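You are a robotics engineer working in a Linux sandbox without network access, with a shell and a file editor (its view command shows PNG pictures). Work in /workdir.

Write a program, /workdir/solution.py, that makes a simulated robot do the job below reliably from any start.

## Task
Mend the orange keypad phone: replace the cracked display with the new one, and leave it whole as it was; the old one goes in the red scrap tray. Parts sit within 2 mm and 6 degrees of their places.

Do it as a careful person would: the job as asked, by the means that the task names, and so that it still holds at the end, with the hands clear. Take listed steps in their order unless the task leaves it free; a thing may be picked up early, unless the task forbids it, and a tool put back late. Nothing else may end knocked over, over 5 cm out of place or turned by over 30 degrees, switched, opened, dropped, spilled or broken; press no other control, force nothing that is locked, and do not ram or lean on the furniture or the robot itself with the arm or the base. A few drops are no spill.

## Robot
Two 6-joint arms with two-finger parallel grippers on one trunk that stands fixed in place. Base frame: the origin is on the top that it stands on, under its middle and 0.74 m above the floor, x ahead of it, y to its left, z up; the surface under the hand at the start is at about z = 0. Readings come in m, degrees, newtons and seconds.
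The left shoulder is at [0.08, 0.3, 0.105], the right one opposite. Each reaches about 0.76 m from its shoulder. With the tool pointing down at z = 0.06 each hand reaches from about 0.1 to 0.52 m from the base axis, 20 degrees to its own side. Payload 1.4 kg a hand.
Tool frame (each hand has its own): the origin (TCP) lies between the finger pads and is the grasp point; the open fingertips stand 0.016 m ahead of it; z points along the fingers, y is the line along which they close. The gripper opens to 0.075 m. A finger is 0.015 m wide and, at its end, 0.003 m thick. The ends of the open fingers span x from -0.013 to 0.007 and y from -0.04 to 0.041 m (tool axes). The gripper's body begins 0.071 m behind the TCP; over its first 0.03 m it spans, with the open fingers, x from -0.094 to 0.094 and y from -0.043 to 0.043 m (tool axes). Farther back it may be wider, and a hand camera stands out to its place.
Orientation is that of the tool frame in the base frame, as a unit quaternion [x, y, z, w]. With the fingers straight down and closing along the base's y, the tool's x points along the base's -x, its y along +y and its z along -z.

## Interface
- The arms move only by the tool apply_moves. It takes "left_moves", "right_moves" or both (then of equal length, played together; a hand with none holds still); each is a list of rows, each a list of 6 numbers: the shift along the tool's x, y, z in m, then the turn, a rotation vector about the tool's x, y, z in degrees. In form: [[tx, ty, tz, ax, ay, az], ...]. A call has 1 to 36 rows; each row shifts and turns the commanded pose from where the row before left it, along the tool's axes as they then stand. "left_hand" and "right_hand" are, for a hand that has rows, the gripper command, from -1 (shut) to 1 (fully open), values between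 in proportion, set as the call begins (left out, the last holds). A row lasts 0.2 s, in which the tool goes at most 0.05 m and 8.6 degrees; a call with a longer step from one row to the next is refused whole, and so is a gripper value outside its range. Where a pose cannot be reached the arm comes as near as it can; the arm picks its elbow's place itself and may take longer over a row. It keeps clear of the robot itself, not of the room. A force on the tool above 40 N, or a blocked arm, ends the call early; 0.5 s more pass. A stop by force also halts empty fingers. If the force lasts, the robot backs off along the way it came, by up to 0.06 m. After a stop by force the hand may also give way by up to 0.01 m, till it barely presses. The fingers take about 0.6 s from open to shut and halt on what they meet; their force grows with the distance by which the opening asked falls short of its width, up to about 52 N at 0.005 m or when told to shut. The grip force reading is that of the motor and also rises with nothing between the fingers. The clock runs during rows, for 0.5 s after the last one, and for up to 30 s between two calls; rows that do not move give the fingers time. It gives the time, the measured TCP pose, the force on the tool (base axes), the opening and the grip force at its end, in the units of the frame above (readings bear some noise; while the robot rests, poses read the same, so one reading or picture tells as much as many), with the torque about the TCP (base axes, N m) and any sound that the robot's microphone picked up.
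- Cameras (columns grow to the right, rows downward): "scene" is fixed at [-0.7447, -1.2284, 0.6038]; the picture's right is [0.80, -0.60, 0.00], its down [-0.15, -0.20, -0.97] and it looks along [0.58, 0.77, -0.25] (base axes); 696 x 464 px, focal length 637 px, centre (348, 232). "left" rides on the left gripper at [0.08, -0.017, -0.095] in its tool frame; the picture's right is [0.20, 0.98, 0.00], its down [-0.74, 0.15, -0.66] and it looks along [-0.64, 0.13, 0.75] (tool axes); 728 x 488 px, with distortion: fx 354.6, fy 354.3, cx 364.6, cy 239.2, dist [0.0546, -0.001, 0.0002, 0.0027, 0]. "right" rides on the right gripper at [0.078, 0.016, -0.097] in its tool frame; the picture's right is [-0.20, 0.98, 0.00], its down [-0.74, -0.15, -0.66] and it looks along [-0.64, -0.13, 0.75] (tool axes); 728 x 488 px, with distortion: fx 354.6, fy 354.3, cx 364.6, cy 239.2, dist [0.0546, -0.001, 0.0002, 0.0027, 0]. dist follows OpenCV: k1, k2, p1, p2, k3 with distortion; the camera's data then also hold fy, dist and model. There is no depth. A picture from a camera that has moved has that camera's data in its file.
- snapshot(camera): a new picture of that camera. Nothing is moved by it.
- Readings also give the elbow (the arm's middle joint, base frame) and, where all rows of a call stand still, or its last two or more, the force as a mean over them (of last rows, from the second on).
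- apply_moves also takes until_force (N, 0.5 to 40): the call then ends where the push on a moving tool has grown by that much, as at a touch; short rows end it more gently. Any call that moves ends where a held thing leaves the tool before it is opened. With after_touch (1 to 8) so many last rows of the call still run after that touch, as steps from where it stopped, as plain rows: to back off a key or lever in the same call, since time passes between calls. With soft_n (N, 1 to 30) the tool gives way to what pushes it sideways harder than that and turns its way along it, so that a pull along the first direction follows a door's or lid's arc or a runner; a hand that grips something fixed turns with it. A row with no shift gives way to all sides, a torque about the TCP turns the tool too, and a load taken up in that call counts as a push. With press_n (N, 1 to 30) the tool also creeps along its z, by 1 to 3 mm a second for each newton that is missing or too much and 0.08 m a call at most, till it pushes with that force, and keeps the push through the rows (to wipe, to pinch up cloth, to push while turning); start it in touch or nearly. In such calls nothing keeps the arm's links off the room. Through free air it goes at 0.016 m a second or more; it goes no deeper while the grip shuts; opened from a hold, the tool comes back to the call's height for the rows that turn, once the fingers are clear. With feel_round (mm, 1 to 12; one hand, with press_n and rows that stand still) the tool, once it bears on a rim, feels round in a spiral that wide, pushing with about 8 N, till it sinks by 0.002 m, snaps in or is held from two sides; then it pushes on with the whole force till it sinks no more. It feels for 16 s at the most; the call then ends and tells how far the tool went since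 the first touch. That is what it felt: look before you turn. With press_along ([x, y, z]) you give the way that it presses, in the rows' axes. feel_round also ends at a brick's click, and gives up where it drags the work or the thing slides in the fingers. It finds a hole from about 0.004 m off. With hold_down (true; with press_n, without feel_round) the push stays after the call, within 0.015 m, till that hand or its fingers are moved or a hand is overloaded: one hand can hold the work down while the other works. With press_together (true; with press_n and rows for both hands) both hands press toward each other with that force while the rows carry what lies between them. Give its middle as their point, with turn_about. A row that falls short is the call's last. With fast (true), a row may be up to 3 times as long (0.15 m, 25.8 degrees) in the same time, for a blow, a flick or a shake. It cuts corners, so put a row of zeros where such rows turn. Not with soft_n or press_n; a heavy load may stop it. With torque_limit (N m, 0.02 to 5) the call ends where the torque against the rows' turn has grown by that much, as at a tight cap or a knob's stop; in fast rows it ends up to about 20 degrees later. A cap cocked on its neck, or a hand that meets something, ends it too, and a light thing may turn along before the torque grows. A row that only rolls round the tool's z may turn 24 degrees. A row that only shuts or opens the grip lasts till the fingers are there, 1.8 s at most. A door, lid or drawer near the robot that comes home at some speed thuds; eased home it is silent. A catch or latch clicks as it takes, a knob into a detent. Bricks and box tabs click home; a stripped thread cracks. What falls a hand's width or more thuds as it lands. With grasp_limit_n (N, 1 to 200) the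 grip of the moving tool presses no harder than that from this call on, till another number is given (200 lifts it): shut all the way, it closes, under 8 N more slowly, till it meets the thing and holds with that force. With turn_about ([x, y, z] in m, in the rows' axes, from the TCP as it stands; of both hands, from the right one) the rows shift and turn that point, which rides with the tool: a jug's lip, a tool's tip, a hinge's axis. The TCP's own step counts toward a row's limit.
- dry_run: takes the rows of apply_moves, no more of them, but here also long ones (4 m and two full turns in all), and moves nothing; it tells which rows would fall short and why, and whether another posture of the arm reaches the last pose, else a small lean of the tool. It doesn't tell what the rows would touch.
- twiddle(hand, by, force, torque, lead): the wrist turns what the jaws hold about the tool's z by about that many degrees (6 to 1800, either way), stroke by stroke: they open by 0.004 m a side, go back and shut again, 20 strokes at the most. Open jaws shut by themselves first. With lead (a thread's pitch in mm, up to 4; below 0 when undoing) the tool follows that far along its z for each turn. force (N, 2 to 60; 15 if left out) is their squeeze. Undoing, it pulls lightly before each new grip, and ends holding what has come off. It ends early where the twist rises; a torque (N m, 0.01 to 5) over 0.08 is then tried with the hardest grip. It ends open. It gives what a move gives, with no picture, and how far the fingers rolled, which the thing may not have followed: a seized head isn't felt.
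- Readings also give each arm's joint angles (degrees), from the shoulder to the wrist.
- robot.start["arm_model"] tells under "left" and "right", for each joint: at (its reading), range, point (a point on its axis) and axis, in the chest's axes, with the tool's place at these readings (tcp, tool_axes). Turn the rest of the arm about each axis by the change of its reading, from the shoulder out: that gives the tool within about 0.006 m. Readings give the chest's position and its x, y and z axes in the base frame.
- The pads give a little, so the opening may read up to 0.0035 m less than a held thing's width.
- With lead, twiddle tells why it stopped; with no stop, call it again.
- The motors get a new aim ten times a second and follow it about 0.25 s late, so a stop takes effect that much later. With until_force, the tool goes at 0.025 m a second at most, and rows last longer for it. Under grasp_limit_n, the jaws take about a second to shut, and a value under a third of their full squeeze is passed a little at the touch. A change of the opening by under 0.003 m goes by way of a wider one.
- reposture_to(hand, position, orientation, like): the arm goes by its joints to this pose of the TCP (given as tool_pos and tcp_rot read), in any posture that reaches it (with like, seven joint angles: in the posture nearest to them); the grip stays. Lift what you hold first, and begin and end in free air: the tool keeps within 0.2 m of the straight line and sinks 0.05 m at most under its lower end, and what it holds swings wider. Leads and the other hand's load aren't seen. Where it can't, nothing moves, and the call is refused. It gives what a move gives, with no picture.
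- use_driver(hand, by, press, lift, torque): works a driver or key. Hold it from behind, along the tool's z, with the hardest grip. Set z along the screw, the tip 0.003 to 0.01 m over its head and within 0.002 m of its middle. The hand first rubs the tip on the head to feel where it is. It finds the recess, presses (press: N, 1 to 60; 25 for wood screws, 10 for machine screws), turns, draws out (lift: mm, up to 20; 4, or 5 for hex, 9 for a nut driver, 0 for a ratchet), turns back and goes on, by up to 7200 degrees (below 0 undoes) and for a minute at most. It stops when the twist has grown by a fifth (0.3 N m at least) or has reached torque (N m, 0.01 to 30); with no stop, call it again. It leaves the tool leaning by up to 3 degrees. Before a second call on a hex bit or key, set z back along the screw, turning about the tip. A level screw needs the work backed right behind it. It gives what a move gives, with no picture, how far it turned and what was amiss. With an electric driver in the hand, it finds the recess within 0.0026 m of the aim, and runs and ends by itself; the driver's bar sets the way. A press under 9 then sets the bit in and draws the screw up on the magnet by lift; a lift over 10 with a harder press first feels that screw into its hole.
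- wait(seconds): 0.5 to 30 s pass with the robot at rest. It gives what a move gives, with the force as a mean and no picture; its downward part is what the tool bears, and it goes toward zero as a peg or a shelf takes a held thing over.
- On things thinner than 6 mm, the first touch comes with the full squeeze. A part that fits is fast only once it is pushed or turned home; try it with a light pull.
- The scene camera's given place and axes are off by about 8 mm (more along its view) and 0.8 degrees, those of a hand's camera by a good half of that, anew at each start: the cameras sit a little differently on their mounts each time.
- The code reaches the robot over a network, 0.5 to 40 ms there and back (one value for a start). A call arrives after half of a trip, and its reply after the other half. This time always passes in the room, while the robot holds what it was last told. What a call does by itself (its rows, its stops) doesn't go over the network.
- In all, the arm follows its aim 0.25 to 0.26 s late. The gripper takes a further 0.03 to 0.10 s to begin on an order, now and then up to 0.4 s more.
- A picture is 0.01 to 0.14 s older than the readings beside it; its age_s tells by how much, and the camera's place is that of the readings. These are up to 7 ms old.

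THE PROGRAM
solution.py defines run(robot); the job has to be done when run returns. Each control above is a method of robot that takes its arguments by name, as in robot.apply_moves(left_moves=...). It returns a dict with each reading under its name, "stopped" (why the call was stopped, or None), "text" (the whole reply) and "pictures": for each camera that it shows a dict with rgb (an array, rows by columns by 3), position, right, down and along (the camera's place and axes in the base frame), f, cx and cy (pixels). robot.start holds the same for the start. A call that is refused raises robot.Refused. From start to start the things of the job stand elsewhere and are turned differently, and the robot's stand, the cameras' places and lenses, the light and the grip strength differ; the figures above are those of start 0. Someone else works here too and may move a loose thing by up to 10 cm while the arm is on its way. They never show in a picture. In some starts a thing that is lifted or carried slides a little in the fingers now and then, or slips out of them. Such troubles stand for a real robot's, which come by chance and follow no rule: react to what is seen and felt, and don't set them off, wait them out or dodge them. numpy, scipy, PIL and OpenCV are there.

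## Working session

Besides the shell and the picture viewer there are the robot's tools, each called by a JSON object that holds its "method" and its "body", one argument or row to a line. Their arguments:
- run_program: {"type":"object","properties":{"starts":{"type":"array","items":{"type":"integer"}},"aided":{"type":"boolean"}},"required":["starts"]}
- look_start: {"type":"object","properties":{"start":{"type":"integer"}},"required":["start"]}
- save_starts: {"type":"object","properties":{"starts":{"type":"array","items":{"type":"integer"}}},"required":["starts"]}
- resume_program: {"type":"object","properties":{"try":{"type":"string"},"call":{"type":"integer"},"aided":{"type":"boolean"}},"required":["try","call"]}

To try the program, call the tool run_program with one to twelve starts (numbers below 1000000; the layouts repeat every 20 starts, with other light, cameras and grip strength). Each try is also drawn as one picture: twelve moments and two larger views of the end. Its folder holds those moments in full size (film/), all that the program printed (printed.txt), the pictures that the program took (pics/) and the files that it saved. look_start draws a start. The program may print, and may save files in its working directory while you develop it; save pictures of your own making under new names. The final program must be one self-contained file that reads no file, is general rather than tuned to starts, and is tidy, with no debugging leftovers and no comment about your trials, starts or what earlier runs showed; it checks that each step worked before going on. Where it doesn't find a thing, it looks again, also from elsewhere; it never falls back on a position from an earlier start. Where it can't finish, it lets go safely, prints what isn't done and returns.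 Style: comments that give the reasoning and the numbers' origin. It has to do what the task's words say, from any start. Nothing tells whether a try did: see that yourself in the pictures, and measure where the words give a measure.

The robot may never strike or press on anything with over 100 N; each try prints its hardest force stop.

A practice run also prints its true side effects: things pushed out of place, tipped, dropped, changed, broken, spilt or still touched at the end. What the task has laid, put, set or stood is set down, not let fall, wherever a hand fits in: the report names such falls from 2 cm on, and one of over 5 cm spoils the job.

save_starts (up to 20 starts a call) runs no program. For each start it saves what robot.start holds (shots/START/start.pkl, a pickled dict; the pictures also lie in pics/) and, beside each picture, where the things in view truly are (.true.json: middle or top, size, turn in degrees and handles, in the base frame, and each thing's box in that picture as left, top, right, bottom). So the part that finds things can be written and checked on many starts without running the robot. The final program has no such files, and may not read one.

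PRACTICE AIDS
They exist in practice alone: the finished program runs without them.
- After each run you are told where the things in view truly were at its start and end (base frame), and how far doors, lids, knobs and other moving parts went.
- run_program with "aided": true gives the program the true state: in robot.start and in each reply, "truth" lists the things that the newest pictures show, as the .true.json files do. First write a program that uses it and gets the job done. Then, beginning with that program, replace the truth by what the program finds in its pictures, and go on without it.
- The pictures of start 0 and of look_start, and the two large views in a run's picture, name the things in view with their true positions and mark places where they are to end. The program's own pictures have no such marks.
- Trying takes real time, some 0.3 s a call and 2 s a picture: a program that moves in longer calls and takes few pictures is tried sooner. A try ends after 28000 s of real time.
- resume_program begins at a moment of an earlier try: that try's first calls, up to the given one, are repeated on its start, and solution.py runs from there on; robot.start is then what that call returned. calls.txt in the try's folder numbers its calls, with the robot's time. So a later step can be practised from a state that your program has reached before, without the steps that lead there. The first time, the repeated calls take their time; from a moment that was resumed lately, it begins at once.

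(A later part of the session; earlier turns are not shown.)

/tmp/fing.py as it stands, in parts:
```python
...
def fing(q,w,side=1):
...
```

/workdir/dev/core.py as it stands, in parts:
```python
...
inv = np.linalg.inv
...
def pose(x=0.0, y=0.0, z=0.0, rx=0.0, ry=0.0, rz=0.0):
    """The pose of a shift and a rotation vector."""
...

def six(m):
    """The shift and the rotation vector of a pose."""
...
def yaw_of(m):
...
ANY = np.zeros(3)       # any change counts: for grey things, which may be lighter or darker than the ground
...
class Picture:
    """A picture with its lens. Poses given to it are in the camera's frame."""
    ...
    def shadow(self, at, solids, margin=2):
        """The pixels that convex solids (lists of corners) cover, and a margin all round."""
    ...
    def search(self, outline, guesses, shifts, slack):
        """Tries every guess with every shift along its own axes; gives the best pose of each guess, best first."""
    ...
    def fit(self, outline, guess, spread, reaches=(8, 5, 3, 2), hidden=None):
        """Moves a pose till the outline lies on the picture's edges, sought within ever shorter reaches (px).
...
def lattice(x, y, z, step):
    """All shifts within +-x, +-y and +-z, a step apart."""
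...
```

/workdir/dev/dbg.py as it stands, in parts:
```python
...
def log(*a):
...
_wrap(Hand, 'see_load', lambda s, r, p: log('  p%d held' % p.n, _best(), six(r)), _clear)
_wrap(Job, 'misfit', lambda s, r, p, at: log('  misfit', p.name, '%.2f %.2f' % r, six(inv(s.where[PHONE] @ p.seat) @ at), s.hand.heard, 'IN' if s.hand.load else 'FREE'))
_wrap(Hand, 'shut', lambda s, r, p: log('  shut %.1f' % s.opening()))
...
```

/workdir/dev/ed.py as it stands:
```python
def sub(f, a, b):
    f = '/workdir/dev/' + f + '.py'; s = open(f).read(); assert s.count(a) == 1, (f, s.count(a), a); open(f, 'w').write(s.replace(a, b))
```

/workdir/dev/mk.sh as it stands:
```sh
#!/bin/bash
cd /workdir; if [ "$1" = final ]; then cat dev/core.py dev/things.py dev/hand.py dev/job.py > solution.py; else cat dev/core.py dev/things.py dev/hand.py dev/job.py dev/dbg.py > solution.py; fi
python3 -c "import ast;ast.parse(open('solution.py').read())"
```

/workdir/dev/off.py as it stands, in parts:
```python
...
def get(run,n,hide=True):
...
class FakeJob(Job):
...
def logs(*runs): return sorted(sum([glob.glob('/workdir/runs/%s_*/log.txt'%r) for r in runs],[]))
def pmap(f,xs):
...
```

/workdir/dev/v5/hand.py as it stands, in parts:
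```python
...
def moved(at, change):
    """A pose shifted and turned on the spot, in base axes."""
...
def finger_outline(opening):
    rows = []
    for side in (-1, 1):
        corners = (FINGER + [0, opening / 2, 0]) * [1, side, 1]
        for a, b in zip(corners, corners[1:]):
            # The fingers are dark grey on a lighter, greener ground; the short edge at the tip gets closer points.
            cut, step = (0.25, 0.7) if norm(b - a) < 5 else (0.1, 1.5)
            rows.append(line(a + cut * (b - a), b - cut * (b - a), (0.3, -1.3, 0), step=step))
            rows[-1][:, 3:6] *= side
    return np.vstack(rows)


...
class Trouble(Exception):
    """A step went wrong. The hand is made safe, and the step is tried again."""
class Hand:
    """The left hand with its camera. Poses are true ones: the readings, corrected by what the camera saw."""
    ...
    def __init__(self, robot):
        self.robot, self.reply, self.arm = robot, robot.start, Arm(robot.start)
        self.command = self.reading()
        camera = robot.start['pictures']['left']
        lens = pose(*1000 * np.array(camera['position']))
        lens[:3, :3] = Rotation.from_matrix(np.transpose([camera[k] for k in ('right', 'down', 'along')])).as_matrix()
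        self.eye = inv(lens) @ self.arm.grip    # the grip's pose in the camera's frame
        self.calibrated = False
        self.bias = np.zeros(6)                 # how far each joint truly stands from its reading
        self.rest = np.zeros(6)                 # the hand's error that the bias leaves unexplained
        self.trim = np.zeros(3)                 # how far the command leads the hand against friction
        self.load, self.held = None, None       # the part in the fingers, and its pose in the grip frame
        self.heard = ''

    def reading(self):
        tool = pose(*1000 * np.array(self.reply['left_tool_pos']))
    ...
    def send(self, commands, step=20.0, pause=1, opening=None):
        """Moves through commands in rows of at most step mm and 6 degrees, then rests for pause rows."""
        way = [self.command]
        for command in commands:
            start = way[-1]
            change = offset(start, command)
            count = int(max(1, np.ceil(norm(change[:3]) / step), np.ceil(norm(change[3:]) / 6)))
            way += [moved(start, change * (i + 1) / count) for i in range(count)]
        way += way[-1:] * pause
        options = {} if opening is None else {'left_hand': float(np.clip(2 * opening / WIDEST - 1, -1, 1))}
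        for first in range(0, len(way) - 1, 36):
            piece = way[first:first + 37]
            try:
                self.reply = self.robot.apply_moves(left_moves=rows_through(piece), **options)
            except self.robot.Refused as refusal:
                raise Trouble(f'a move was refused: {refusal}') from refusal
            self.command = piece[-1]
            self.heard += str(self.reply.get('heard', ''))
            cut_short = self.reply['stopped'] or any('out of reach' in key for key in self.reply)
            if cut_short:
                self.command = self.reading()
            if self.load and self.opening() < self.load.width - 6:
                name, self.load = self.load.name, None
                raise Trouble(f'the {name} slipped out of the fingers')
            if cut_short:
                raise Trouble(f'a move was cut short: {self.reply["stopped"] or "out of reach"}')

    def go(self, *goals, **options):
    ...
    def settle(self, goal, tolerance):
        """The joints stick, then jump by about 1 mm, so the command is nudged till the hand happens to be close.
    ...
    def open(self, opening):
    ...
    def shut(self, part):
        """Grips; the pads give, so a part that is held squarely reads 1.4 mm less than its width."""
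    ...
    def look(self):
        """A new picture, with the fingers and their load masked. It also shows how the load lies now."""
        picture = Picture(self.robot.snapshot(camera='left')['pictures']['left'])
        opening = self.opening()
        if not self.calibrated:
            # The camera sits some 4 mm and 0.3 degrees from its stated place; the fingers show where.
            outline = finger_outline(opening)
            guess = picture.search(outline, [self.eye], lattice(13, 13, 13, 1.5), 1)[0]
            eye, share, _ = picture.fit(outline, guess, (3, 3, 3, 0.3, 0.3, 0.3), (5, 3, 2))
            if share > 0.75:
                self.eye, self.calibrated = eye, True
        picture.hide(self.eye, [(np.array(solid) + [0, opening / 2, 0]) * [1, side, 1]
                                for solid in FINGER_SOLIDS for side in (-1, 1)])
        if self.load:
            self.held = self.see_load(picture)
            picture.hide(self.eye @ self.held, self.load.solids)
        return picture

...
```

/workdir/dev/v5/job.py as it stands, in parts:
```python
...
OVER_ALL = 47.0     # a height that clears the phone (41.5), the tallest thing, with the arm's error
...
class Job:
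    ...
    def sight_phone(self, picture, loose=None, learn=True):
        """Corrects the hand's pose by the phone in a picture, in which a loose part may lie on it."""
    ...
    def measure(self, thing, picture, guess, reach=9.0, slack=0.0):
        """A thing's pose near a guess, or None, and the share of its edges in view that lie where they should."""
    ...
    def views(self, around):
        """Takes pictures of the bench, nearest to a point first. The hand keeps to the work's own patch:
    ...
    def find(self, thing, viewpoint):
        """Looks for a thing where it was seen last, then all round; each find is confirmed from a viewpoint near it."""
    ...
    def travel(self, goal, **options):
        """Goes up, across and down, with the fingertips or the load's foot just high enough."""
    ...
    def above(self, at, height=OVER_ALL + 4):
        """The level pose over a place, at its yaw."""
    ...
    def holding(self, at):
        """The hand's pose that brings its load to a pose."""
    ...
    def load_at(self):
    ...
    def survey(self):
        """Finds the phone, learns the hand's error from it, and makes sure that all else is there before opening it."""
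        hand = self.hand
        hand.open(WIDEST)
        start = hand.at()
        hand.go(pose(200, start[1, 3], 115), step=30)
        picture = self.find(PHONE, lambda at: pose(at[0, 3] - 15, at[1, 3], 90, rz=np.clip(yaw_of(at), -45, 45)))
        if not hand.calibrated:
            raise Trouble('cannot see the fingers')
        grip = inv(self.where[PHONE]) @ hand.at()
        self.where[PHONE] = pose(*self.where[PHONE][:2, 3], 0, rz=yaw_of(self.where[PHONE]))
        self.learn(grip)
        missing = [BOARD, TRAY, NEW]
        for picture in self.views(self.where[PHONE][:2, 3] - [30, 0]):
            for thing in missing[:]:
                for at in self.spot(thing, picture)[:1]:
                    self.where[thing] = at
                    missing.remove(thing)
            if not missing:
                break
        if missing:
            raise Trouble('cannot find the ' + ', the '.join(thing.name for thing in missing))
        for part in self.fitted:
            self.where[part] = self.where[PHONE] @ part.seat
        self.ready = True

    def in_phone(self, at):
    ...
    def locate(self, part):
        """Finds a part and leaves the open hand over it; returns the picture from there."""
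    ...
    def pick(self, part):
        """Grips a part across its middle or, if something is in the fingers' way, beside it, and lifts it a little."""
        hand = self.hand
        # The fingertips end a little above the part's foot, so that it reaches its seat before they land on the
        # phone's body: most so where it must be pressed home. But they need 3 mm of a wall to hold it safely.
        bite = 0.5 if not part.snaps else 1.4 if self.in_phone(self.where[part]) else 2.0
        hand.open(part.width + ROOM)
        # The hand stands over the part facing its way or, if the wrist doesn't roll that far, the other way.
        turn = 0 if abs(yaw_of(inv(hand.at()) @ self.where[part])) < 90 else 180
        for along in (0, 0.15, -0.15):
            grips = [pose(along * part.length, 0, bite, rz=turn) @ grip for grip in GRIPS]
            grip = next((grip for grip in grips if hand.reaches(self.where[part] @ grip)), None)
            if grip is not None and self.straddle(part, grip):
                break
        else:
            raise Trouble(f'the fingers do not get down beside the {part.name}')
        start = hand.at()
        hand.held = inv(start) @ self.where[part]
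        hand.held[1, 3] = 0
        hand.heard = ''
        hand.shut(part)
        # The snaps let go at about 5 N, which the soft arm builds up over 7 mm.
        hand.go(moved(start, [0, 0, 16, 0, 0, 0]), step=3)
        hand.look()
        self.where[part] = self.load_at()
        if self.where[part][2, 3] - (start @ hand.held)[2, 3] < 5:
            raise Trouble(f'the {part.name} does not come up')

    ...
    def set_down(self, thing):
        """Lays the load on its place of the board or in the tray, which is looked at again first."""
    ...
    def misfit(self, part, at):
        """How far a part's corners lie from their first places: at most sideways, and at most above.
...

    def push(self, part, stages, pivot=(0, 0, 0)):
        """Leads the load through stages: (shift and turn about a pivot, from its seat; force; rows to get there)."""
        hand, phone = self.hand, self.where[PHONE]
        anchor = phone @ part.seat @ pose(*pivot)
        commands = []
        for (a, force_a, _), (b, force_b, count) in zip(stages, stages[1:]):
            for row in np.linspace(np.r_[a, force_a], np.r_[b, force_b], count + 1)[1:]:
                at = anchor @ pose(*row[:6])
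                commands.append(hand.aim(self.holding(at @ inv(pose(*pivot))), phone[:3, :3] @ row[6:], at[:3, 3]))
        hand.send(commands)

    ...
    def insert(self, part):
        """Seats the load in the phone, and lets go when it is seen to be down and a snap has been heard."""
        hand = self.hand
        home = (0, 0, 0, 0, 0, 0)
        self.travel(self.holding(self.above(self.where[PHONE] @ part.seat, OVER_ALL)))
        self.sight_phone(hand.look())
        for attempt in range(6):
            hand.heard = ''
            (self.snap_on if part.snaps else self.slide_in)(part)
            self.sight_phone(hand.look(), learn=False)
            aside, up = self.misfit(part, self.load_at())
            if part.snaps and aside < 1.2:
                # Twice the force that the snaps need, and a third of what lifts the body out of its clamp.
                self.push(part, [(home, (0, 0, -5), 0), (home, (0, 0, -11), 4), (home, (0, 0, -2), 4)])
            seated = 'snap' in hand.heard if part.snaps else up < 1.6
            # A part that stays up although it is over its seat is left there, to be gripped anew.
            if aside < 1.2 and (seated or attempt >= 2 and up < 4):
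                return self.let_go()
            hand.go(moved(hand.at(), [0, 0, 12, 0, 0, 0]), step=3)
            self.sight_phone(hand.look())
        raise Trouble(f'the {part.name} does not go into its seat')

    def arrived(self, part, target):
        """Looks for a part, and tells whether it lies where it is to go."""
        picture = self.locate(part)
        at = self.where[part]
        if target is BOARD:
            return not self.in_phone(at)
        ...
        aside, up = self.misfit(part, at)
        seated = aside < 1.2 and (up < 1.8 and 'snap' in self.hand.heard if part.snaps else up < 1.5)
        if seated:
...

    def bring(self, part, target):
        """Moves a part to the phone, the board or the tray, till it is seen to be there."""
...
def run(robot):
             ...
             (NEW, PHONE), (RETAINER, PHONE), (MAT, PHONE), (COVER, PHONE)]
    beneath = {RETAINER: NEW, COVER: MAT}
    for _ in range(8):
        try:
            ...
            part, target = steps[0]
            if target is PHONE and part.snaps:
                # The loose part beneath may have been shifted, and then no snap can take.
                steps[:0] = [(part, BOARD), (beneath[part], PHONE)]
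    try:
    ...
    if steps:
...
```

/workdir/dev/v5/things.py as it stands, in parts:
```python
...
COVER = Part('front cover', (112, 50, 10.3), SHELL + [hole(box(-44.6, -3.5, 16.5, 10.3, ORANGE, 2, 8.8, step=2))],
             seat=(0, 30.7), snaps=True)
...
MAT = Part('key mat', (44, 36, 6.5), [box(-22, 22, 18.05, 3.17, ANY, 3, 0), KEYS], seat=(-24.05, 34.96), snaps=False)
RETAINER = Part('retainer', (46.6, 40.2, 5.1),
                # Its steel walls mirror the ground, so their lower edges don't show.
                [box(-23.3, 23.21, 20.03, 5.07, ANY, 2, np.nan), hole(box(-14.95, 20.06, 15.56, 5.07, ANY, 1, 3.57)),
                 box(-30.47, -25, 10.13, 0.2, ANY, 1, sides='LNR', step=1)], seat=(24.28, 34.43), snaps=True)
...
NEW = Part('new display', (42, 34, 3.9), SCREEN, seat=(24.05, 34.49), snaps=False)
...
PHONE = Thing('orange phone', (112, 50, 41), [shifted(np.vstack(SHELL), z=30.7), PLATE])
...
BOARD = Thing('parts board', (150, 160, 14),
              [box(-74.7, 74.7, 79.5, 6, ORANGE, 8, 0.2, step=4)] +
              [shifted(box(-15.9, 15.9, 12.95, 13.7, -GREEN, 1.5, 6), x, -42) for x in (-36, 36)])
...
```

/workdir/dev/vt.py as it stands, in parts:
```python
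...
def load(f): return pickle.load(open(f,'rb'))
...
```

View /workdir/v/m.jpg

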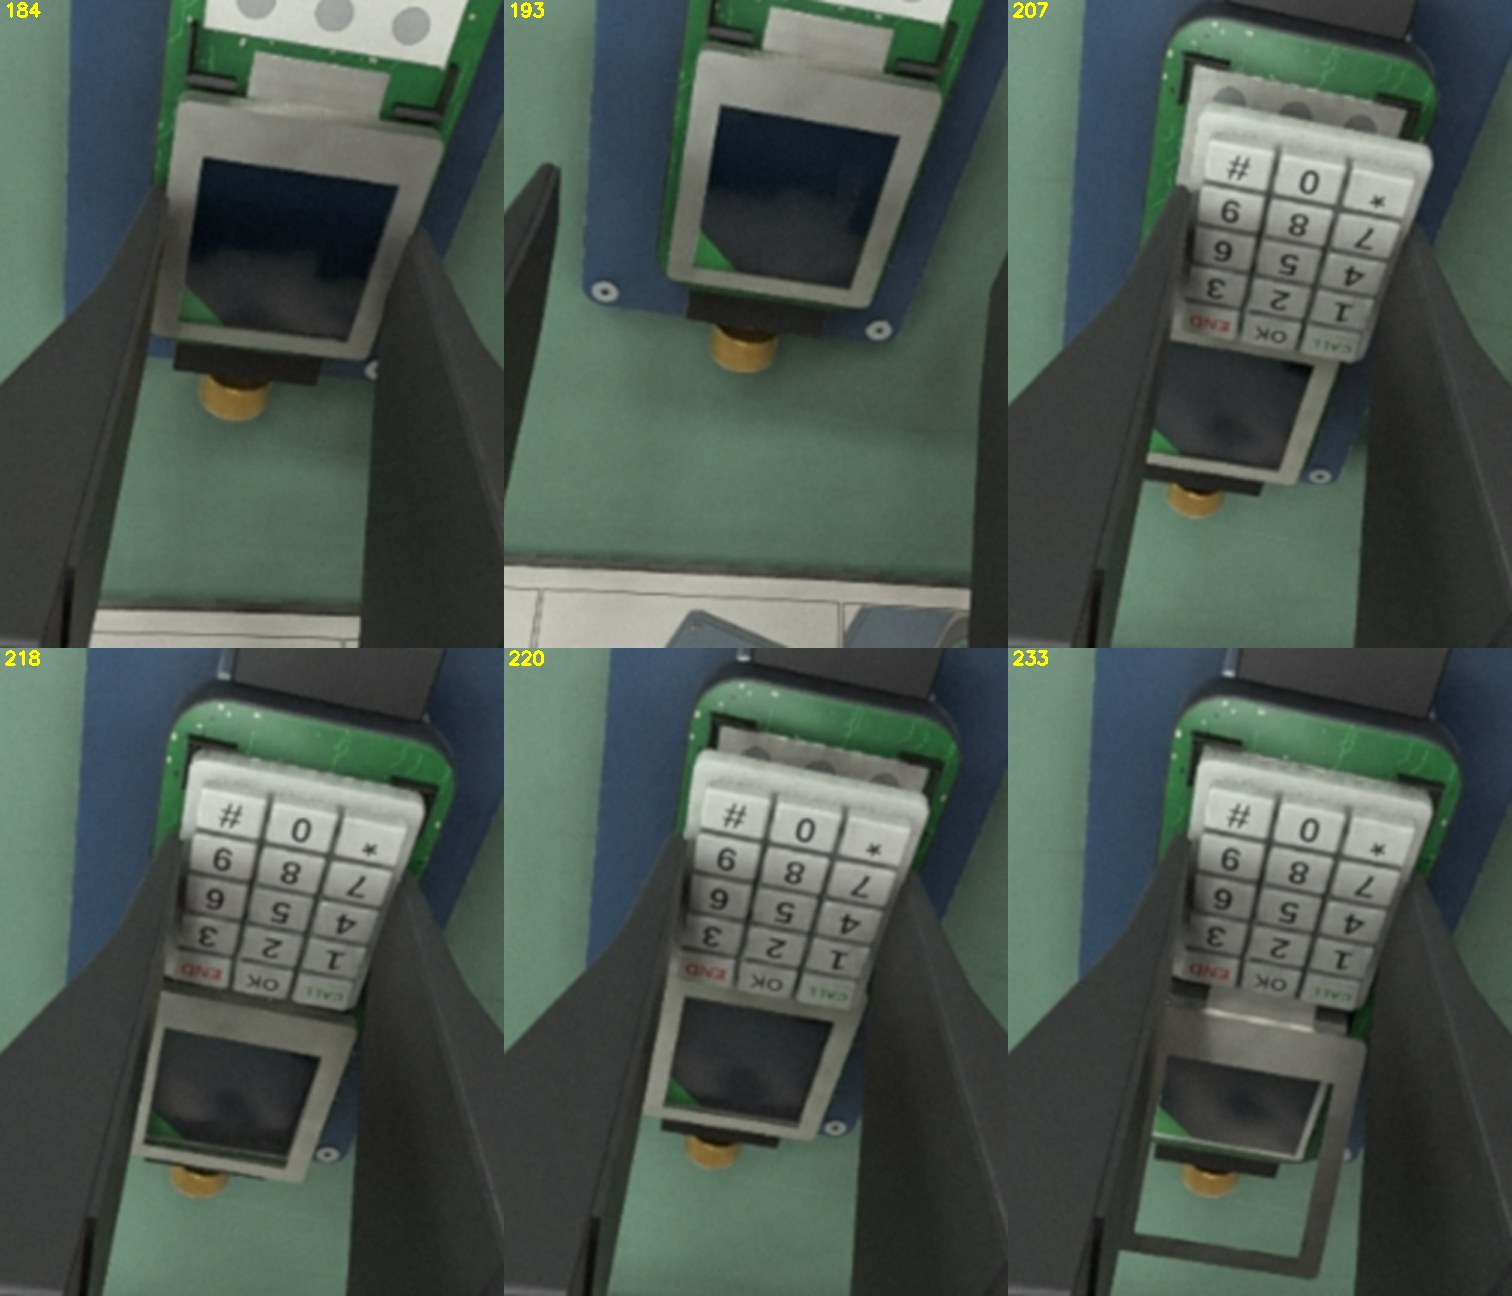

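{"method": "run_program", "body": {
  "starts": [5800]
}}

```text
start 5800: the program ran to its end; ended at 286 s after 248 calls; force stops 0; side effects: none; picture: runs/040_start5800/film.png
truly, at the start (base frame, m): new display middle [0.157, 0.071, 0.016], turned -86.0 degrees; white key mat middle [0.184, 0.188, 0.038], turned -90.0 degrees; green keypad phone body middle [0.208, 0.188, 0.031], turned -90.0 degrees; orange front cover middle [0.208, 0.188, 0.036], turned -90.0 degrees; cracked display middle [0.232, 0.188, 0.036], turned -90.0 degrees; silver shield cover middle [0.279, -0.221, 0.013], turned -90.0 degrees; stripped grey chassis middle [0.223, -0.352, 0.027], turned -90.0 degrees; round gold buzzer motor middle [0.209, -0.227, 0.016], turned -90.0 degrees; phone rebuild leaflet middle [0.477, -0.352, 0.133], turned -90.0 degrees; white parts board middle [0.223, -0.187, 0.007], turned -90.0 degrees; keypad phone leaflet middle [0.511, 0.15, 0.133], turned -85.0 degrees; teal logic board middle [0.263, -0.141, 0.016], turned -90.0 degrees; beige parts board middle [0.208, 0.348, 0.007], turned -90.0 degrees; grey parts board middle [0.223, -0.517, 0.009], turned -90.0 degrees; slim black battery middle [0.147, -0.517, 0.017], turned 0.0 degrees; red scrap tray middle [0.278, 0.038, 0.01], turned -90.0 degrees
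truly, at the end (base frame, m): new display middle [0.232, 0.188, 0.036], turned -90.0 degrees; white key mat middle [0.184, 0.188, 0.038], turned -90.0 degrees; green keypad phone body middle [0.208, 0.188, 0.031], turned -90.0 degrees; steel display retainer middle [0.229, 0.188, 0.037], turned -90.0 degrees; orange front cover middle [0.208, 0.188, 0.036], turned -90.0 degrees; cracked display middle [0.277, 0.037, 0.006], turned -90.0 degrees; scrap tray top [0.278, 0.038, 0.004], turned -90.0 degrees; silver shield cover middle [0.279, -0.221, 0.013], turned -90.0 degrees; stripped grey chassis middle [0.223, -0.352, 0.027], turned -90.0 degrees; round gold buzzer motor middle [0.209, -0.227, 0.016], turned -90.0 degrees; black spares board middle [0.157, 0.071, 0.007], turned -86.0 degrees; phone rebuild leaflet middle [0.477, -0.352, 0.133], turned -90.0 degrees; white parts board middle [0.223, -0.187, 0.007], turned -90.0 degrees; teal logic board middle [0.263, -0.141, 0.016], turned -90.0 degrees; red scrap tray middle [0.278, 0.038, 0.01], turned -90.0 degrees; beige parts board middle [0.208, 0.348, 0.007], turned -90.0 degrees
Done: the phone has its new display, and the cracked one lies in the scrap tray.
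```

```bash
cd /workdir && sed -n 140,176p runs/039_start5800/calls.txt | tr '\n' ';'; echo; cat > solution.py <<'EOF'
def run(robot):
    s = robot.start
    print({k: v for k, v in s.items() if k.startswith('left_') and 'joint' not in k or k in ('heard', 'stopped', 'time_s')})
    r = robot.snapshot(camera='left')
    for t in r.get('truth', []):
        if any(w in str(t.get('name')) for w in ('retainer', 'mat', 'new display')): print(t)
EOF
python3 - <<'EOF'
import glob,re
# which sounds were heard within which insert, over all debug logs
import collections
C=collections.Counter()
for lg in sorted(glob.glob('/workdir/runs/0[2-4]*/log.txt')):
    cur=None; step=None
    for l in open(lg):
        if l.startswith('bring'): cur=' '.join(l.split()[4:])
        if re.match('(pick|insert|set_down|let_go|free_hand|bring)',l): step=l.split()[0]
        if l.startswith('  heard') and cur and 'phone' in cur:
            C[cur,step,l.strip()[:40]]+=1
            if 'pop' in l and ('mat' in cur or step!='pick'): print(lg,cur,step,l.strip())
for k,v in sorted(C.items()): print(k,v)
EOF
```

```text
140 157.1 s snapshot;141 157.8 s dry_run;142 160.8 s apply_moves;143 160.8 s snapshot;144 162.6 s apply_moves;145 162.7 s dry_run;146 163.6 s apply_moves;147 164.8 s apply_moves;148 164.8 s snapshot;149 167.0 s apply_moves;150 169.0 s apply_moves;151 169.0 s snapshot;152 172.0 s apply_moves;153 172.1 s snapshot;154 173.0 s apply_moves;155 174.0 s apply_moves;156 174.9 s apply_moves;157 180.2 s apply_moves;158 180.2 s snapshot;159 182.7 s apply_moves;160 183.6 s apply_moves;161 184.9 s apply_moves;162 186.5 s apply_moves;163 187.8 s apply_moves;164 187.9 s dry_run;165 188.8 s apply_moves;166 188.8 s snapshot;167 189.4 s dry_run;168 191.8 s apply_moves;169 191.8 s snapshot;170 193.6 s apply_moves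;171 193.6 s dry_run;172 194.6 s apply_moves;173 195.7 s apply_moves;174 195.8 s snapshot;175 198.0 s apply_moves;176 200.0 s apply_moves;
/workdir/runs/027_start27/log.txt retainer orange phone let_go heard pop
/workdir/runs/027_start29/log.txt retainer orange phone insert heard pop
/workdir/runs/027_start30/log.txt retainer orange phone insert heard pop
/workdir/runs/029_start0/log.txt front cover orange phone insert heard pop
/workdir/runs/032_start1012/log.txt key mat orange phone insert heard pop
('front cover orange phone', 'insert', 'heard pop') 1
('front cover orange phone', 'insert', 'heard snap') 75
('front cover orange phone', 'insert', 'heard snap, snap') 4
('key mat orange phone', 'insert', 'heard pop') 1
('retainer orange phone', 'insert', 'heard pop') 2
('retainer orange phone', 'insert', 'heard snap') 82
('retainer orange phone', 'let_go', 'heard pop') 1
```

{"method": "resume_program", "body": {
  "try": "039_start5800",
  "call": 187,
  "aided": true
}}

```text
start 5800: the program ran to its end; ended at 216 s after 1 calls; force stops 0; side effects: kp body is still touched; kp keys is still touched; picture: runs/041_start5800/film.png
truly, at the start (base frame, m): new display middle [0.157, 0.071, 0.016], turned -86.0 degrees; white key mat middle [0.184, 0.188, 0.038], turned -90.0 degrees; green keypad phone body middle [0.208, 0.188, 0.031], turned -90.0 degrees; orange front cover middle [0.208, 0.188, 0.036], turned -90.0 degrees; cracked display middle [0.232, 0.188, 0.036], turned -90.0 degrees; silver shield cover middle [0.279, -0.221, 0.013], turned -90.0 degrees; stripped grey chassis middle [0.223, -0.352, 0.027], turned -90.0 degrees; round gold buzzer motor middle [0.209, -0.227, 0.016], turned -90.0 degrees; phone rebuild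 leaflet middle [0.477, -0.352, 0.133], turned -90.0 degrees; white parts board middle [0.223, -0.187, 0.007], turned -90.0 degrees; keypad phone leaflet middle [0.511, 0.15, 0.133], turned -85.0 degrees; teal logic board middle [0.263, -0.141, 0.016], turned -90.0 degrees; beige parts board middle [0.208, 0.348, 0.007], turned -90.0 degrees; grey parts board middle [0.223, -0.517, 0.009], turned -90.0 degrees; slim black battery middle [0.147, -0.517, 0.017], turned 0.0 degrees; red scrap tray middle [0.278, 0.038, 0.01], turned -90.0 degrees
truly, at the end (base frame, m): new display middle [0.232, 0.188, 0.036], turned -90.0 degrees; white key mat middle [0.184, 0.188, 0.039], turned -89.0 degrees; green keypad phone body middle [0.208, 0.188, 0.031], turned -90.0 degrees; steel display retainer middle [0.229, 0.188, 0.038], turned -90.0 degrees; orange front cover middle [0.19, 0.404, 0.011], turned -90.0 degrees; cracked display middle [0.278, 0.039, 0.006], turned -90.0 degrees; scrap tray top [0.278, 0.038, 0.004], turned -90.0 degrees; black spares board middle [0.157, 0.071, 0.007], turned -86.0 degrees; silver shield cover middle [0.279, -0.221, 0.013], turned -90.0 degrees; stripped grey chassis middle [0.223, -0.352, 0.027], turned -90.0 degrees; round gold buzzer motor middle [0.209, -0.227, 0.016], turned -90.0 degrees; beige parts board middle [0.208, 0.348, 0.007], turned -90.0 degrees; phone rebuild leaflet middle [0.477, -0.352, 0.133], turned -90.0 degrees; red scrap tray middle [0.278, 0.038, 0.01], turned -90.0 degrees; white parts board middle [0.223, -0.187, 0.007], turned -90.0 degrees; teal logic board middle [0.263, -0.141, 0.016], turned -90.0 degrees
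{'stopped': None, 'time_s': 216.4, 'left_tool_pos': [0.1814, 0.1868, 0.0525], 'left_tcp_rot': [-0.002, 0.999, -0.028, -0.015], 'left_wrist_force': [2.2, 0.9, 4.1], 'left_moment': [0.03, -0.06, -0.05], 'left_opening': 0.0348, 'left_grip_force': 52.0, 'left_elbow': [0.0231, 0.322, 0.3611], 'heard': 'pop'}
{'name': 'new display', 'centre': [0.232, 0.188, 0.036], 'size': [0.034, 0.042, 0.004], 'yaw': -90.0, 'tilt': 0, 'foot_top_z': [0.034, 0.039]}
{'name': 'white key mat', 'centre': [0.184, 0.188, 0.039], 'size': [0.036, 0.044, 0.007], 'yaw': -89.0, 'tilt': 1, 'foot_top_z': [0.035, 0.043]}
{'name': 'steel display retainer', 'centre': [0.229, 0.188, 0.038], 'size': [0.04, 0.053, 0.005], 'yaw': -90.0, 'tilt': 3, 'foot_top_z': [0.034, 0.043]}
```

```bash
cd /workdir && cp dev/v5/solution.py solution.py; grep -n -B6 -A12 "heard pop" runs/032_start1012/log.txt | tail -24 | cut -c1-190; cat > dev/t_fing.py <<'EOF'
exec(open('/workdir/dev/off.py').read())
import json,pickle
st=pickle.load(open(glob.glob('/workdir/shots/0/start.pkl')[0],'rb'))
dirs={}
for d in sorted(glob.glob('/workdir/runs/03[1-9]_*')): dirs[d.split('start')[1]]=d
def eye0(d):
    class R: start=st
    return Hand(R).eye
E0=eye0(None)
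def one(d):
    out=[]
    fs=sorted(glob.glob(d+'/pics/*_left.png'))[1:4]
    for f in fs:
        c=json.load(open(f[:-4]+'.json')); c['rgb']=cv2.imread(f)[...,::-1]; P=Picture(c); row=[]
        for col in ((0.3,-1.3,0),ANY):
            o=finger_outline(74.9); o[:,6:9]=col
            g=P.search(o,[E0],lattice(13,13,13,1.5),1)[0]
            e,sh,_=P.fit(o,g,(3,3,3,.3,.3,.3),(5,3,2)); row.append((sh,six(inv(E0)@e)))
        out.append(row)
    return d,out
R=pmap(one,list(dirs.values()))
pickle.dump(R,open('/tmp/fing.pkl','wb'))
np.set_printoptions(precision=2,suppress=True,linewidth=200)
for k,nm in enumerate(('green','any')):
    S=np.array([[r[k][0] for r in o] for d,o in R]); print(nm,'share pct',np.percentile(S,[0,5,25,50]))
    dev=np.array([[r[k][1]-np.median([q[k][1] for q in o],0) for r in o] for d,o in R]).reshape(-1,6); print(' spread rms',dev.std(0),'max',np.abs(dev).max(0))
D=np.array([r[1][1]-r[0][1] for d,o in R for r in o if r[0][0]>0.8]); print('any-green',D.mean(0),D.std(0))
for d,o in R:
    if min(r[0][0] for r in o)<0.82: print(d[-12:],[(round(r[0][0],2),round(r[1][0],2)) for r in o])
EOF
time python3 dev/t_fing.py
```

```text
60-  p19 phone 0.96/0.68 rest [ 0.2  0.4 -0.1 -0.1 -0.  -0. ]
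61-pick t=114 real=175 c102 cracked display
62-  p20 measure cracked display 0.97/0.97 guess [23.9 -0.1 34.8  0. ] [23.8 -0.4 34.4  0.  -0.1 -0. ] hand [-0.2 -0.3  0.5  0.  -0.1  0. ]
63-  shut 32.8
--
109-  p37 measure key mat 0.99/0.63 guess [ 37.6 119.2  13.8   0.4] [ 38.7 119.1  13.8   0.3  -1.1   0.3] hand [-1.2 -0.   0.8 -0.   1.2  0.4]
110-  shut 34.7
111-  p38 held 0.97/0.48 [ 1.1 -0.  -0.4  0.3 -1.1 -0.5]
112-insert t=219 real=320 c197 key mat
113-  p39 held 0.84/0.42 [ 0.8 -0.  -0.1  0.4 -0.8 -0.6]
114-  p39 phone 0.84/0.41 rest [ 0.2 -0.2 -0.6 -0.  -0.   0. ]
115:  heard pop
116-  p40 held 0.88/0.44 [ 0.7 -0.1  0.1  0.4 -0.9 -0.5]
117-  p40 phone 0.75/0.35 rest [-0.1  0.3 -0.3 -0.   0.1  0.1]
118-  misfit key mat 0.32 0.19 [ 0.3  0.   0.3 -0.1 -0.2  0.1] pop IN
119-let_go t=237 real=343 c210
120-  p41 measure key mat 1.00/0.64 guess [-23.8   0.   35.3   0.1] [-24.1   0.3  35.5  -0.2  -1.2   0.3] hand [-0.   0.  14.  -0.   1.5 -0. ]
121-  p41 phone 0.82/0.56 rest [ 0.1  0.  -0.1 -0.  -0.   0. ]
122-  misfit key mat 0.28 0.73 [ 0.1  0.   0.7 -0.2 -1.3  0.3] pop FREE
123-bring t=243 real=351 c217 front cover orange phone
124-  p42 measure front cover 0.95/0.95 guess [-18.4 219.3   5.3   3.7] [-18.  221.    6.4   0.5   0.3   0.7] hand [-2.8 -1.4 44.3 -0.2 -0.2  3.1]
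125-  misfit front cover 221.71 -24.26 [-18.  221.  -24.3   0.5   0.3   0.7] pop FREE
126-pick t=247 real=355 c220 front cover
127-  p43 measure front cover 0.84/0.84 guess [-18.  221.    6.4   0.7] [-17.  220.1   6.    0.7  -0.2   0.5] hand [-1.9  1.8  2.8 -0.2  0.7  0.5]
green share pct [0.59 0.81 0.88 0.93]
 spread rms [0.26 0.22 0.5  0.05 0.02 0.03] max [3.13 2.62 6.04 0.4  0.08 0.27]
any share pct [0.87 0.91 0.97 0.98]
 spread rms [0.04 0.02 0.06 0.05 0.03 0.02] max [0.22 0.16 0.35 0.24 0.18 0.13]
any-green [-0.03 -0.01 -0.01  0.02  0.01 -0.01] [0.07 0.02 0.07 0.07 0.04 0.03]
31_start1808 [(np.float64(0.85), np.float64(0.98)), (np.float64(0.79), np.float64(1.0)), (np.float64(0.8), np.float64(1.0))]
31_start2216 [(np.float64(0.79), np.float64(0.96)), (np.float64(0.93), np.float64(1.0)), (np.float64(0.95), np.float64(1.0))]
31_start2318 [(np.float64(0.94), np.float64(0.99)), (np.float64(0.59), np.float64(0.96)), (np.float64(0.98), np.float64(1.0))]
s/038_start1 [(np.float64(0.71), np.float64(0.97)), (np.float64(0.97), np.float64(0.98)), (np.float64(0.98), np.float64(0.98))]
39_start5618 [(np.float64(0.79), np.float64(0.97)), (np.float64(0.63), np.float64(0.9)), (np.float64(0.75), np.float64(0.91))]
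real	0m29.242s
user	0m50.383s
sys	0m5.351s
```

```bash
cd /workdir && cat > /tmp/e.py <<'EOF'
exec(open('/workdir/dev/ed.py').read())
sub('hand','''            # The fingers are dark grey on a lighter, greener ground; the short edge at the tip gets closer points.
''','''            # Anything may lie behind the grey fingers. The short edge at the tip gets closer points.
''')
sub('hand','''(0.3, -1.3, 0), step=step))''','''ANY, step=step))''')
sub('hand','''            if share > 0.75:
                self.eye, self.calibrated''','''            if share > 0.85:
                self.eye, self.calibrated''')
sub('hand','''        self.heard = ''

''','''        self.snapped = False                    # whether a snap was heard to take, and none to let go since

''')
sub('hand','''            self.heard += str(self.reply.get('heard', ''))
''','''            heard = str(self.reply.get('heard', ''))
            if 'snap' in heard or 'pop' in heard:
                self.snapped = heard.rfind('snap') > heard.rfind('pop')
''')
sub('job','''        picture = self.find(PHONE, lambda at: pose(at[0, 3] - 15, at[1, 3], 90, rz=np.clip(yaw_of(at), -45, 45)))
        if not hand.calibrated:
            raise Trouble('cannot see the fingers')
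''','''        if not any(hand.calibrated for _ in self.views(hand.at()[:2, 3])):
            raise Trouble('cannot see the fingers')
        self.find(PHONE, lambda at: pose(at[0, 3] - 15, at[1, 3], 90, rz=np.clip(yaw_of(at), -45, 45)))
''')
sub('job','''        hand.heard = ''
        hand.shut(part)
''','''        if part.snaps:
            hand.snapped = False
        hand.shut(part)
''')
sub('job','''            hand.heard = ''
            (self.snap_on if part.snaps else self.slide_in)(part)
''','''            (self.snap_on if part.snaps else self.slide_in)(part)
            if part is MAT and not hand.snapped:
                raise Trouble('the retainer has come off its snaps')
''')
sub('job','''            seated = 'snap' in hand.heard if part.snaps else up < 1.6''','''            seated = hand.snapped if part.snaps else up < 1.6''')
sub('job','''(up < 1.8 and 'snap' in self.hand.heard if part.snaps else up < 1.5)''','''(up < 1.8 and self.hand.snapped if part.snaps else up < 1.5)''')
EOF
python3 /tmp/e.py; sed -i 's/s.hand.heard,/s.hand.snapped,/' dev/dbg.py
cat > dev/t_ret.py <<'EOF'
exec(open('/workdir/dev/off.py').read())
cases=[]
for lg in logs('031','032','033','034','035','037','038','040'):
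    run=lg.split('/')[-2]; L=open(lg).read().split('\n')
    for i,l in enumerate(L):
        if l.startswith('  misfit key mat') and l.endswith('FREE') and float(l.split()[3])<2:
            cases.append((run,int(re.match(r'  p(\d+)',L[i-1])[1])))
def one(c):
    P,d=get(*c); J=FakeJob(d); J.fitted.discard(MAT)
    J.sight_phone(P,(MAT,d['world']@J.where[PHONE]@MAT.seat))
    ph=J.seen  # phone in the camera frame
    out=[]
    for hide in (False,True):
        hid=P.shadow(ph@MAT.seat,MAT.solids) if hide else None
        at,sh,hits=P.fit(RETAINER.outline,ph@RETAINER.seat,(3,3,5,1.5,1.5,3),(6,4,3,2),hid)
        out.append(np.r_[sh,hits/len(RETAINER.outline),six(inv(ph@RETAINER.seat)@at)])
    return c,out
R=pmap(one,cases)
np.set_printoptions(precision=2,suppress=True,linewidth=200)
for k in (0,1):
    A=np.array([o[k] for c,o in R]); print(len(A),'min',A.min(0),'\n max',A.max(0),'\n mean',A.mean(0),'\n sd',A.std(0))
for c,o in R:
    if '1012' in c[0]: print(c,o)
EOF
time python3 dev/t_ret.py
```

```text
37 min [ 0.85  0.65 -0.34 -0.08 -1.27 -0.75 -0.99 -0.82] 
 max [0.99 0.88 1.36 0.44 0.53 0.35 1.31 0.67] 
 mean [ 0.94  0.8   0.35  0.11 -0.38 -0.06 -0.18 -0.2 ] 
 sd [0.04 0.06 0.4  0.13 0.45 0.25 0.37 0.26]
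37 min [ 0.84  0.58 -0.24 -0.05 -1.34 -0.31 -0.77 -0.77] 
 max [1.   0.77 1.47 0.45 0.32 0.26 1.79 0.67] 
 mean [ 0.94  0.7   0.39  0.12 -0.43  0.03 -0.18 -0.22] 
 sd [0.05 0.05 0.44 0.14 0.47 0.14 0.39 0.25]
('032_start1012', 41) [array([ 0.85,  0.75, -0.08,  0.28,  0.53,  0.15,  1.31,  0.67]), array([0.84, 0.65, 0.4 , 0.3 , 0.23, 0.15, 1.79, 0.67])]
real	0m2.050s
user	0m2.929s
sys	0m0.153s
```

```bash
cd /workdir && grep -l "heard snap, snap" runs/*/log.txt; for f in $(grep -l "heard snap, snap" runs/*/log.txt); do echo == $f; grep -E "heard|^bring|TROUBLE" $f | grep -v misfit | cut -c1-70 | sed 's/t=[0-9]* real=[0-9]* //' | tr '\n' '|'; echo; done; echo; for f in runs/032_start1012 runs/027_start27; do grep -E "heard|^bring|TROUBLE" $f/log.txt | grep -v misfit | cut -c1-70 | sed 's/t=[0-9]* real=[0-9]* //' | tr '\n' '|'; echo; done
```

```text
runs/027_start27/log.txt
runs/027_start29/log.txt
runs/027_start30/log.txt
runs/032_start1012/log.txt
== runs/027_start27/log.txt
bring c26 front cover parts board|  heard pop|bring c50 key mat parts board|bring c75 retainer parts board|  heard pop|bring c99 cracked display scrap tray|bring c125 new display orange phone|bring c156 retainer orange phone|  heard snap|  heard pop|bring c202 key mat orange phone|bring c228 front cover orange phone|  heard snap, snap|
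== runs/027_start29/log.txt
bring c20 front cover parts board|  heard pop|bring c46 key mat parts board|bring c73 retainer parts board|  heard pop|bring c100 cracked display scrap tray|bring c141 new display orange phone|bring c167 retainer orange phone|  heard snap|  heard pop|bring c198 key mat orange phone|bring c225 front cover orange phone|  heard snap, snap|
== runs/027_start30/log.txt
bring c17 front cover parts board|  heard pop|bring c41 key mat parts board|bring c66 retainer parts board|  heard pop|bring c92 cracked display scrap tray|bring c117 new display orange phone|bring c144 retainer orange phone|  heard snap|  heard pop|bring c171 key mat orange phone|bring c205 front cover orange phone|  heard snap, snap|
== runs/032_start1012/log.txt
bring c12 front cover parts board|  heard pop|bring c46 key mat parts board|bring c74 retainer parts board|  heard pop|bring c99 cracked display scrap tray|bring c128 new display orange phone|bring c155 retainer orange phone|  heard snap|bring c184 key mat orange phone|  heard pop|bring c217 front cover orange phone|  heard snap, snap|

bring c12 front cover parts board|  heard pop|bring c46 key mat parts board|bring c74 retainer parts board|  heard pop|bring c99 cracked display scrap tray|bring c128 new display orange phone|bring c155 retainer orange phone|  heard snap|bring c184 key mat orange phone|  heard pop|bring c217 front cover orange phone|  heard snap, snap|
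bring c26 front cover parts board|  heard pop|bring c50 key mat parts board|bring c75 retainer parts board|  heard pop|bring c99 cracked display scrap tray|bring c125 new display orange phone|bring c156 retainer orange phone|  heard snap|  heard pop|bring c202 key mat orange phone|bring c228 front cover orange phone|  heard snap, snap|
```

```bash
cd /workdir && cat > /tmp/e.py <<'EOF'
exec(open('/workdir/dev/ed.py').read())
sub('hand','''        self.snapped = False                    # whether a snap was heard to take, and none to let go since
''','''        self.snaps = 0                          # how many snaps were heard to take, less those that popped open
''')
sub('hand','''            if 'snap' in heard or 'pop' in heard:
                self.snapped = heard.rfind('snap') > heard.rfind('pop')
''','''            self.snaps += heard.count('snap') - heard.count('pop')
''')
sub('job','''        if part.snaps:
            hand.snapped = False
        hand.shut(part)
''','''        hand.shut(part)
''')
sub('job','''        hand.go(moved(start, [0, 0, 16, 0, 0, 0]), step=3)
''','''        hand.go(moved(start, [0, 0, 16, 0, 0, 0]), step=3)
        if part is RETAINER:
            hand.snaps = 0      # it is the lowest part that snaps on, so now none is fast
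''')
sub('job','''            if part is MAT and not hand.snapped:
                raise Trouble('the retainer has come off its snaps')
''','''            if part is MAT:
                self.check_retainer()
''')
sub('job','''            seated = hand.snapped if part.snaps else up < 1.6''','''            seated = self.snapped(part) if part.snaps else up < 1.6''')
sub('job','''(up < 1.8 and self.hand.snapped if part.snaps else up < 1.5)
        if seated:
''','''(up < 1.8 and self.snapped(part) if part.snaps else up < 1.5)
        if part is MAT and self.in_phone(at):
            self.check_retainer(picture)
        if seated:
''')
sub('job','''    def push(self, part, stages''','''    def snapped(self, part):
        """Whether a part, and the one beneath it that snaps on, were heard to take hold."""
        return self.hand.snaps >= (2 if part is COVER else 1)

    def check_retainer(self, picture=None):
        """The mat lies on the retainer's tab, so it can lever the retainer off. That is heard, and may be seen."""
        seated = self.snapped(RETAINER)
        if seated and picture:
            # From over the mat, the retainer is measured to about 1.5 mm.
            at, _ = self.measure(RETAINER, picture, self.where[PHONE] @ RETAINER.seat, reach=3)
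            seated = at is not None and max(self.misfit(RETAINER, at)) < 4
        if not seated:
            raise Trouble('the retainer has come off its snaps')

    def push(self, part, stages''')
sub('job','''    beneath = {RETAINER: NEW, COVER: MAT}
''','''    beneath = {RETAINER: NEW, MAT: RETAINER, COVER: MAT}
''')
sub('job','''            if target is PHONE and part.snaps:
                # The loose part beneath may have been shifted, and then no snap can take.
''','''            if target is PHONE and part in beneath:
                # The part beneath may have been shifted, and then this one can't be seated.
''')
EOF
python3 /tmp/e.py; sed -i 's/s.hand.snapped,/s.hand.snaps,/' dev/dbg.py
cat > dev/mat_exp.py <<'EOF'

# ---- development only: which stage of the mat's slide pops the retainer
_insert = Job.insert
VARIANTS = [(-4.0, -3), (-5.5, -3), (-2.5, -3), (-1.0, -3), (0.5, -3), (-3.2, -3), (-4.7, -3), (-2.5, -0.5), (-2.5, 1.0), (-1.8, -3)]
def _xinsert(self, part):
    hand = self.hand
    while part is MAT and VARIANTS:
        dx, dy = VARIANTS.pop(0)
        self.travel(self.holding(self.above(self.where[PHONE] @ part.seat, OVER_ALL)))
        self.sight_phone(hand.look())
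        corner = (part.length / 2, part.width / 2, 0)
        start = (dx, dy, 4, -6, 5, 0.5)
        anchor = self.where[PHONE] @ part.seat @ pose(*corner)
        hand.settle(self.holding(anchor @ pose(*start) @ inv(pose(*corner))), 0.8)
        st = [(start, (0, 0, 0), 0), ((dx, dy, 0, -6, 5, 0.5), (0, 0, -1.5), 4), ((dx, 0.3, 0, -6, 5, 0.5), (0, 3.5, -1.2), 5),
              ((dx, 0.3, 0, 0.5, 5, 0.5), (0, 1.5, -1.5), 5), ((0.3, 0.3, 0, 0.5, 5, 0.5), (4.5, 0.5, -1), 6),
              ((0.3, 0.3, 0, 0, -0.5, 0.5), (2, 1.5, -2), 6), ((0, 0, 0, 0, 0, 0), (0, 0, -2), 3)]
        log('EXP variant', dx, dy, 'at', six(inv(anchor) @ self.load_at() @ pose(*corner)))
        for i in range(1, 7):
            self.push(part, st[i - 1:i + 1], corner)
            log('EXP   stage', i, six(inv(anchor) @ self.load_at() @ pose(*corner)), hand.reply['left_wrist_force'], 'POP' if not self.snapped(RETAINER) else '')
            if not self.snapped(RETAINER): break
        hand.look()
        log('EXP   end', '%.2f %.2f' % self.misfit(part, self.load_at()))
        hand.go(moved(hand.at(), [0, 0, 12, 0, 0, 0]), step=3)
        if not self.snapped(RETAINER):
            self.set_down(BOARD); self.bring(RETAINER, PHONE); self.locate(MAT); self.pick(MAT)
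    return _insert(self, part)
Job.insert = _xinsert
EOF
dev/mk.sh && cat dev/mat_exp.py >> solution.py
```

```text
(no output)
```

{"method": "run_program", "body": {
  "starts": [5800,1012]
}}

```text
start 5800: the program ran to its end; ended at 499 s after 416 calls; force stops 0; side effects: none; picture: runs/042_start5800/film.png
truly, at the start (base frame, m): new display middle [0.157, 0.071, 0.016], turned -86.0 degrees; white key mat middle [0.184, 0.188, 0.038], turned -90.0 degrees; green keypad phone body middle [0.208, 0.188, 0.031], turned -90.0 degrees; orange front cover middle [0.208, 0.188, 0.036], turned -90.0 degrees; cracked display middle [0.232, 0.188, 0.036], turned -90.0 degrees; silver shield cover middle [0.279, -0.221, 0.013], turned -90.0 degrees; stripped grey chassis middle [0.223, -0.352, 0.027], turned -90.0 degrees; round gold buzzer motor middle [0.209, -0.227, 0.016], turned -90.0 degrees; phone rebuild leaflet middle [0.477, -0.352, 0.133], turned -90.0 degrees; white parts board middle [0.223, -0.187, 0.007], turned -90.0 degrees; keypad phone leaflet middle [0.511, 0.15, 0.133], turned -85.0 degrees; teal logic board middle [0.263, -0.141, 0.016], turned -90.0 degrees; beige parts board middle [0.208, 0.348, 0.007], turned -90.0 degrees; grey parts board middle [0.223, -0.517, 0.009], turned -90.0 degrees; slim black battery middle [0.147, -0.517, 0.017], turned 0.0 degrees; red scrap tray middle [0.278, 0.038, 0.01], turned -90.0 degrees
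truly, at the end (base frame, m): new display middle [0.232, 0.188, 0.036], turned -90.0 degrees; white key mat middle [0.184, 0.188, 0.038], turned -90.0 degrees; green keypad phone body middle [0.208, 0.188, 0.031], turned -90.0 degrees; steel display retainer middle [0.229, 0.188, 0.037], turned -90.0 degrees; orange front cover middle [0.208, 0.188, 0.036], turned -90.0 degrees; cracked display middle [0.28, 0.038, 0.006], turned -90.0 degrees; scrap tray top [0.278, 0.038, 0.004], turned -90.0 degrees; silver shield cover middle [0.279, -0.221, 0.013], turned -90.0 degrees; stripped grey chassis middle [0.223, -0.352, 0.027], turned -90.0 degrees; round gold buzzer motor middle [0.209, -0.227, 0.016], turned -90.0 degrees; black spares board middle [0.157, 0.071, 0.007], turned -86.0 degrees; phone rebuild leaflet middle [0.477, -0.352, 0.133], turned -90.0 degrees; white parts board middle [0.223, -0.187, 0.007], turned -90.0 degrees; teal logic board middle [0.263, -0.141, 0.016], turned -90.0 degrees; beige parts board middle [0.208, 0.348, 0.007], turned -90.0 degrees; red scrap tray middle [0.278, 0.038, 0.01], turned -90.0 degrees
Done: the phone has its new display, and the cracked one lies in the scrap tray.

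start 1012: the program ran to its end; ended at 450 s after 382 calls; force stops 0; side effects: none; picture: runs/042_start1012/film.png
truly, at the start (base frame, m): new display middle [0.257, 0.083, 0.016], turned -63.0 degrees; white key mat middle [0.284, 0.188, 0.038], turned -90.0 degrees; green keypad phone body middle [0.308, 0.188, 0.031], turned -90.0 degrees; orange front cover middle [0.308, 0.188, 0.036], turned -90.0 degrees; cracked display middle [0.332, 0.188, 0.036], turned -90.0 degrees; scrap tray top [0.378, 0.038, 0.004], turned -90.0 degrees; stripped grey chassis middle [0.323, -0.352, 0.027], turned -90.0 degrees; silver shield cover middle [0.379, -0.221, 0.013], turned -90.0 degrees; beige parts board middle [0.308, 0.348, 0.007], turned -90.0 degrees; round gold buzzer motor middle [0.309, -0.227, 0.016], turned -90.0 degrees; white parts board middle [0.323, -0.187, 0.007], turned -90.0 degrees; phone rebuild leaflet middle [0.577, -0.352, 0.133], turned -90.0 degrees; teal logic board middle [0.363, -0.141, 0.016], turned -90.0 degrees; keypad phone leaflet middle [0.589, 0.188, 0.133], turned -93.0 degrees; green port board middle [0.263, -0.145, 0.016], turned -90.0 degrees; grey parts board middle [0.323, -0.517, 0.009], turned -90.0 degrees
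truly, at the end (base frame, m): new display middle [0.332, 0.188, 0.036], turned -90.0 degrees; white key mat middle [0.284, 0.188, 0.038], turned -90.0 degrees; green keypad phone body middle [0.308, 0.188, 0.031], turned -90.0 degrees; steel display retainer middle [0.329, 0.188, 0.037], turned -90.0 degrees; orange front cover middle [0.308, 0.188, 0.036], turned -90.0 degrees; cracked display middle [0.379, 0.037, 0.006], turned -90.0 degrees; scrap tray top [0.378, 0.038, 0.004], turned -90.0 degrees; stripped grey chassis middle [0.323, -0.352, 0.027], turned -90.0 degrees; silver shield cover middle [0.379, -0.221, 0.013], turned -90.0 degrees; round gold buzzer motor middle [0.309, -0.227, 0.016], turned -90.0 degrees; black spares board middle [0.257, 0.083, 0.007], turned -63.0 degrees; white parts board middle [0.323, -0.187, 0.007], turned -90.0 degrees; phone rebuild leaflet middle [0.577, -0.352, 0.133], turned -90.0 degrees; teal logic board middle [0.363, -0.141, 0.016], turned -90.0 degrees; beige parts board middle [0.308, 0.348, 0.007], turned -90.0 degrees; red scrap tray middle [0.378, 0.038, 0.01], turned -90.0 degrees
Done: the phone has its new display, and the cracked one lies in the scrap tray.
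```

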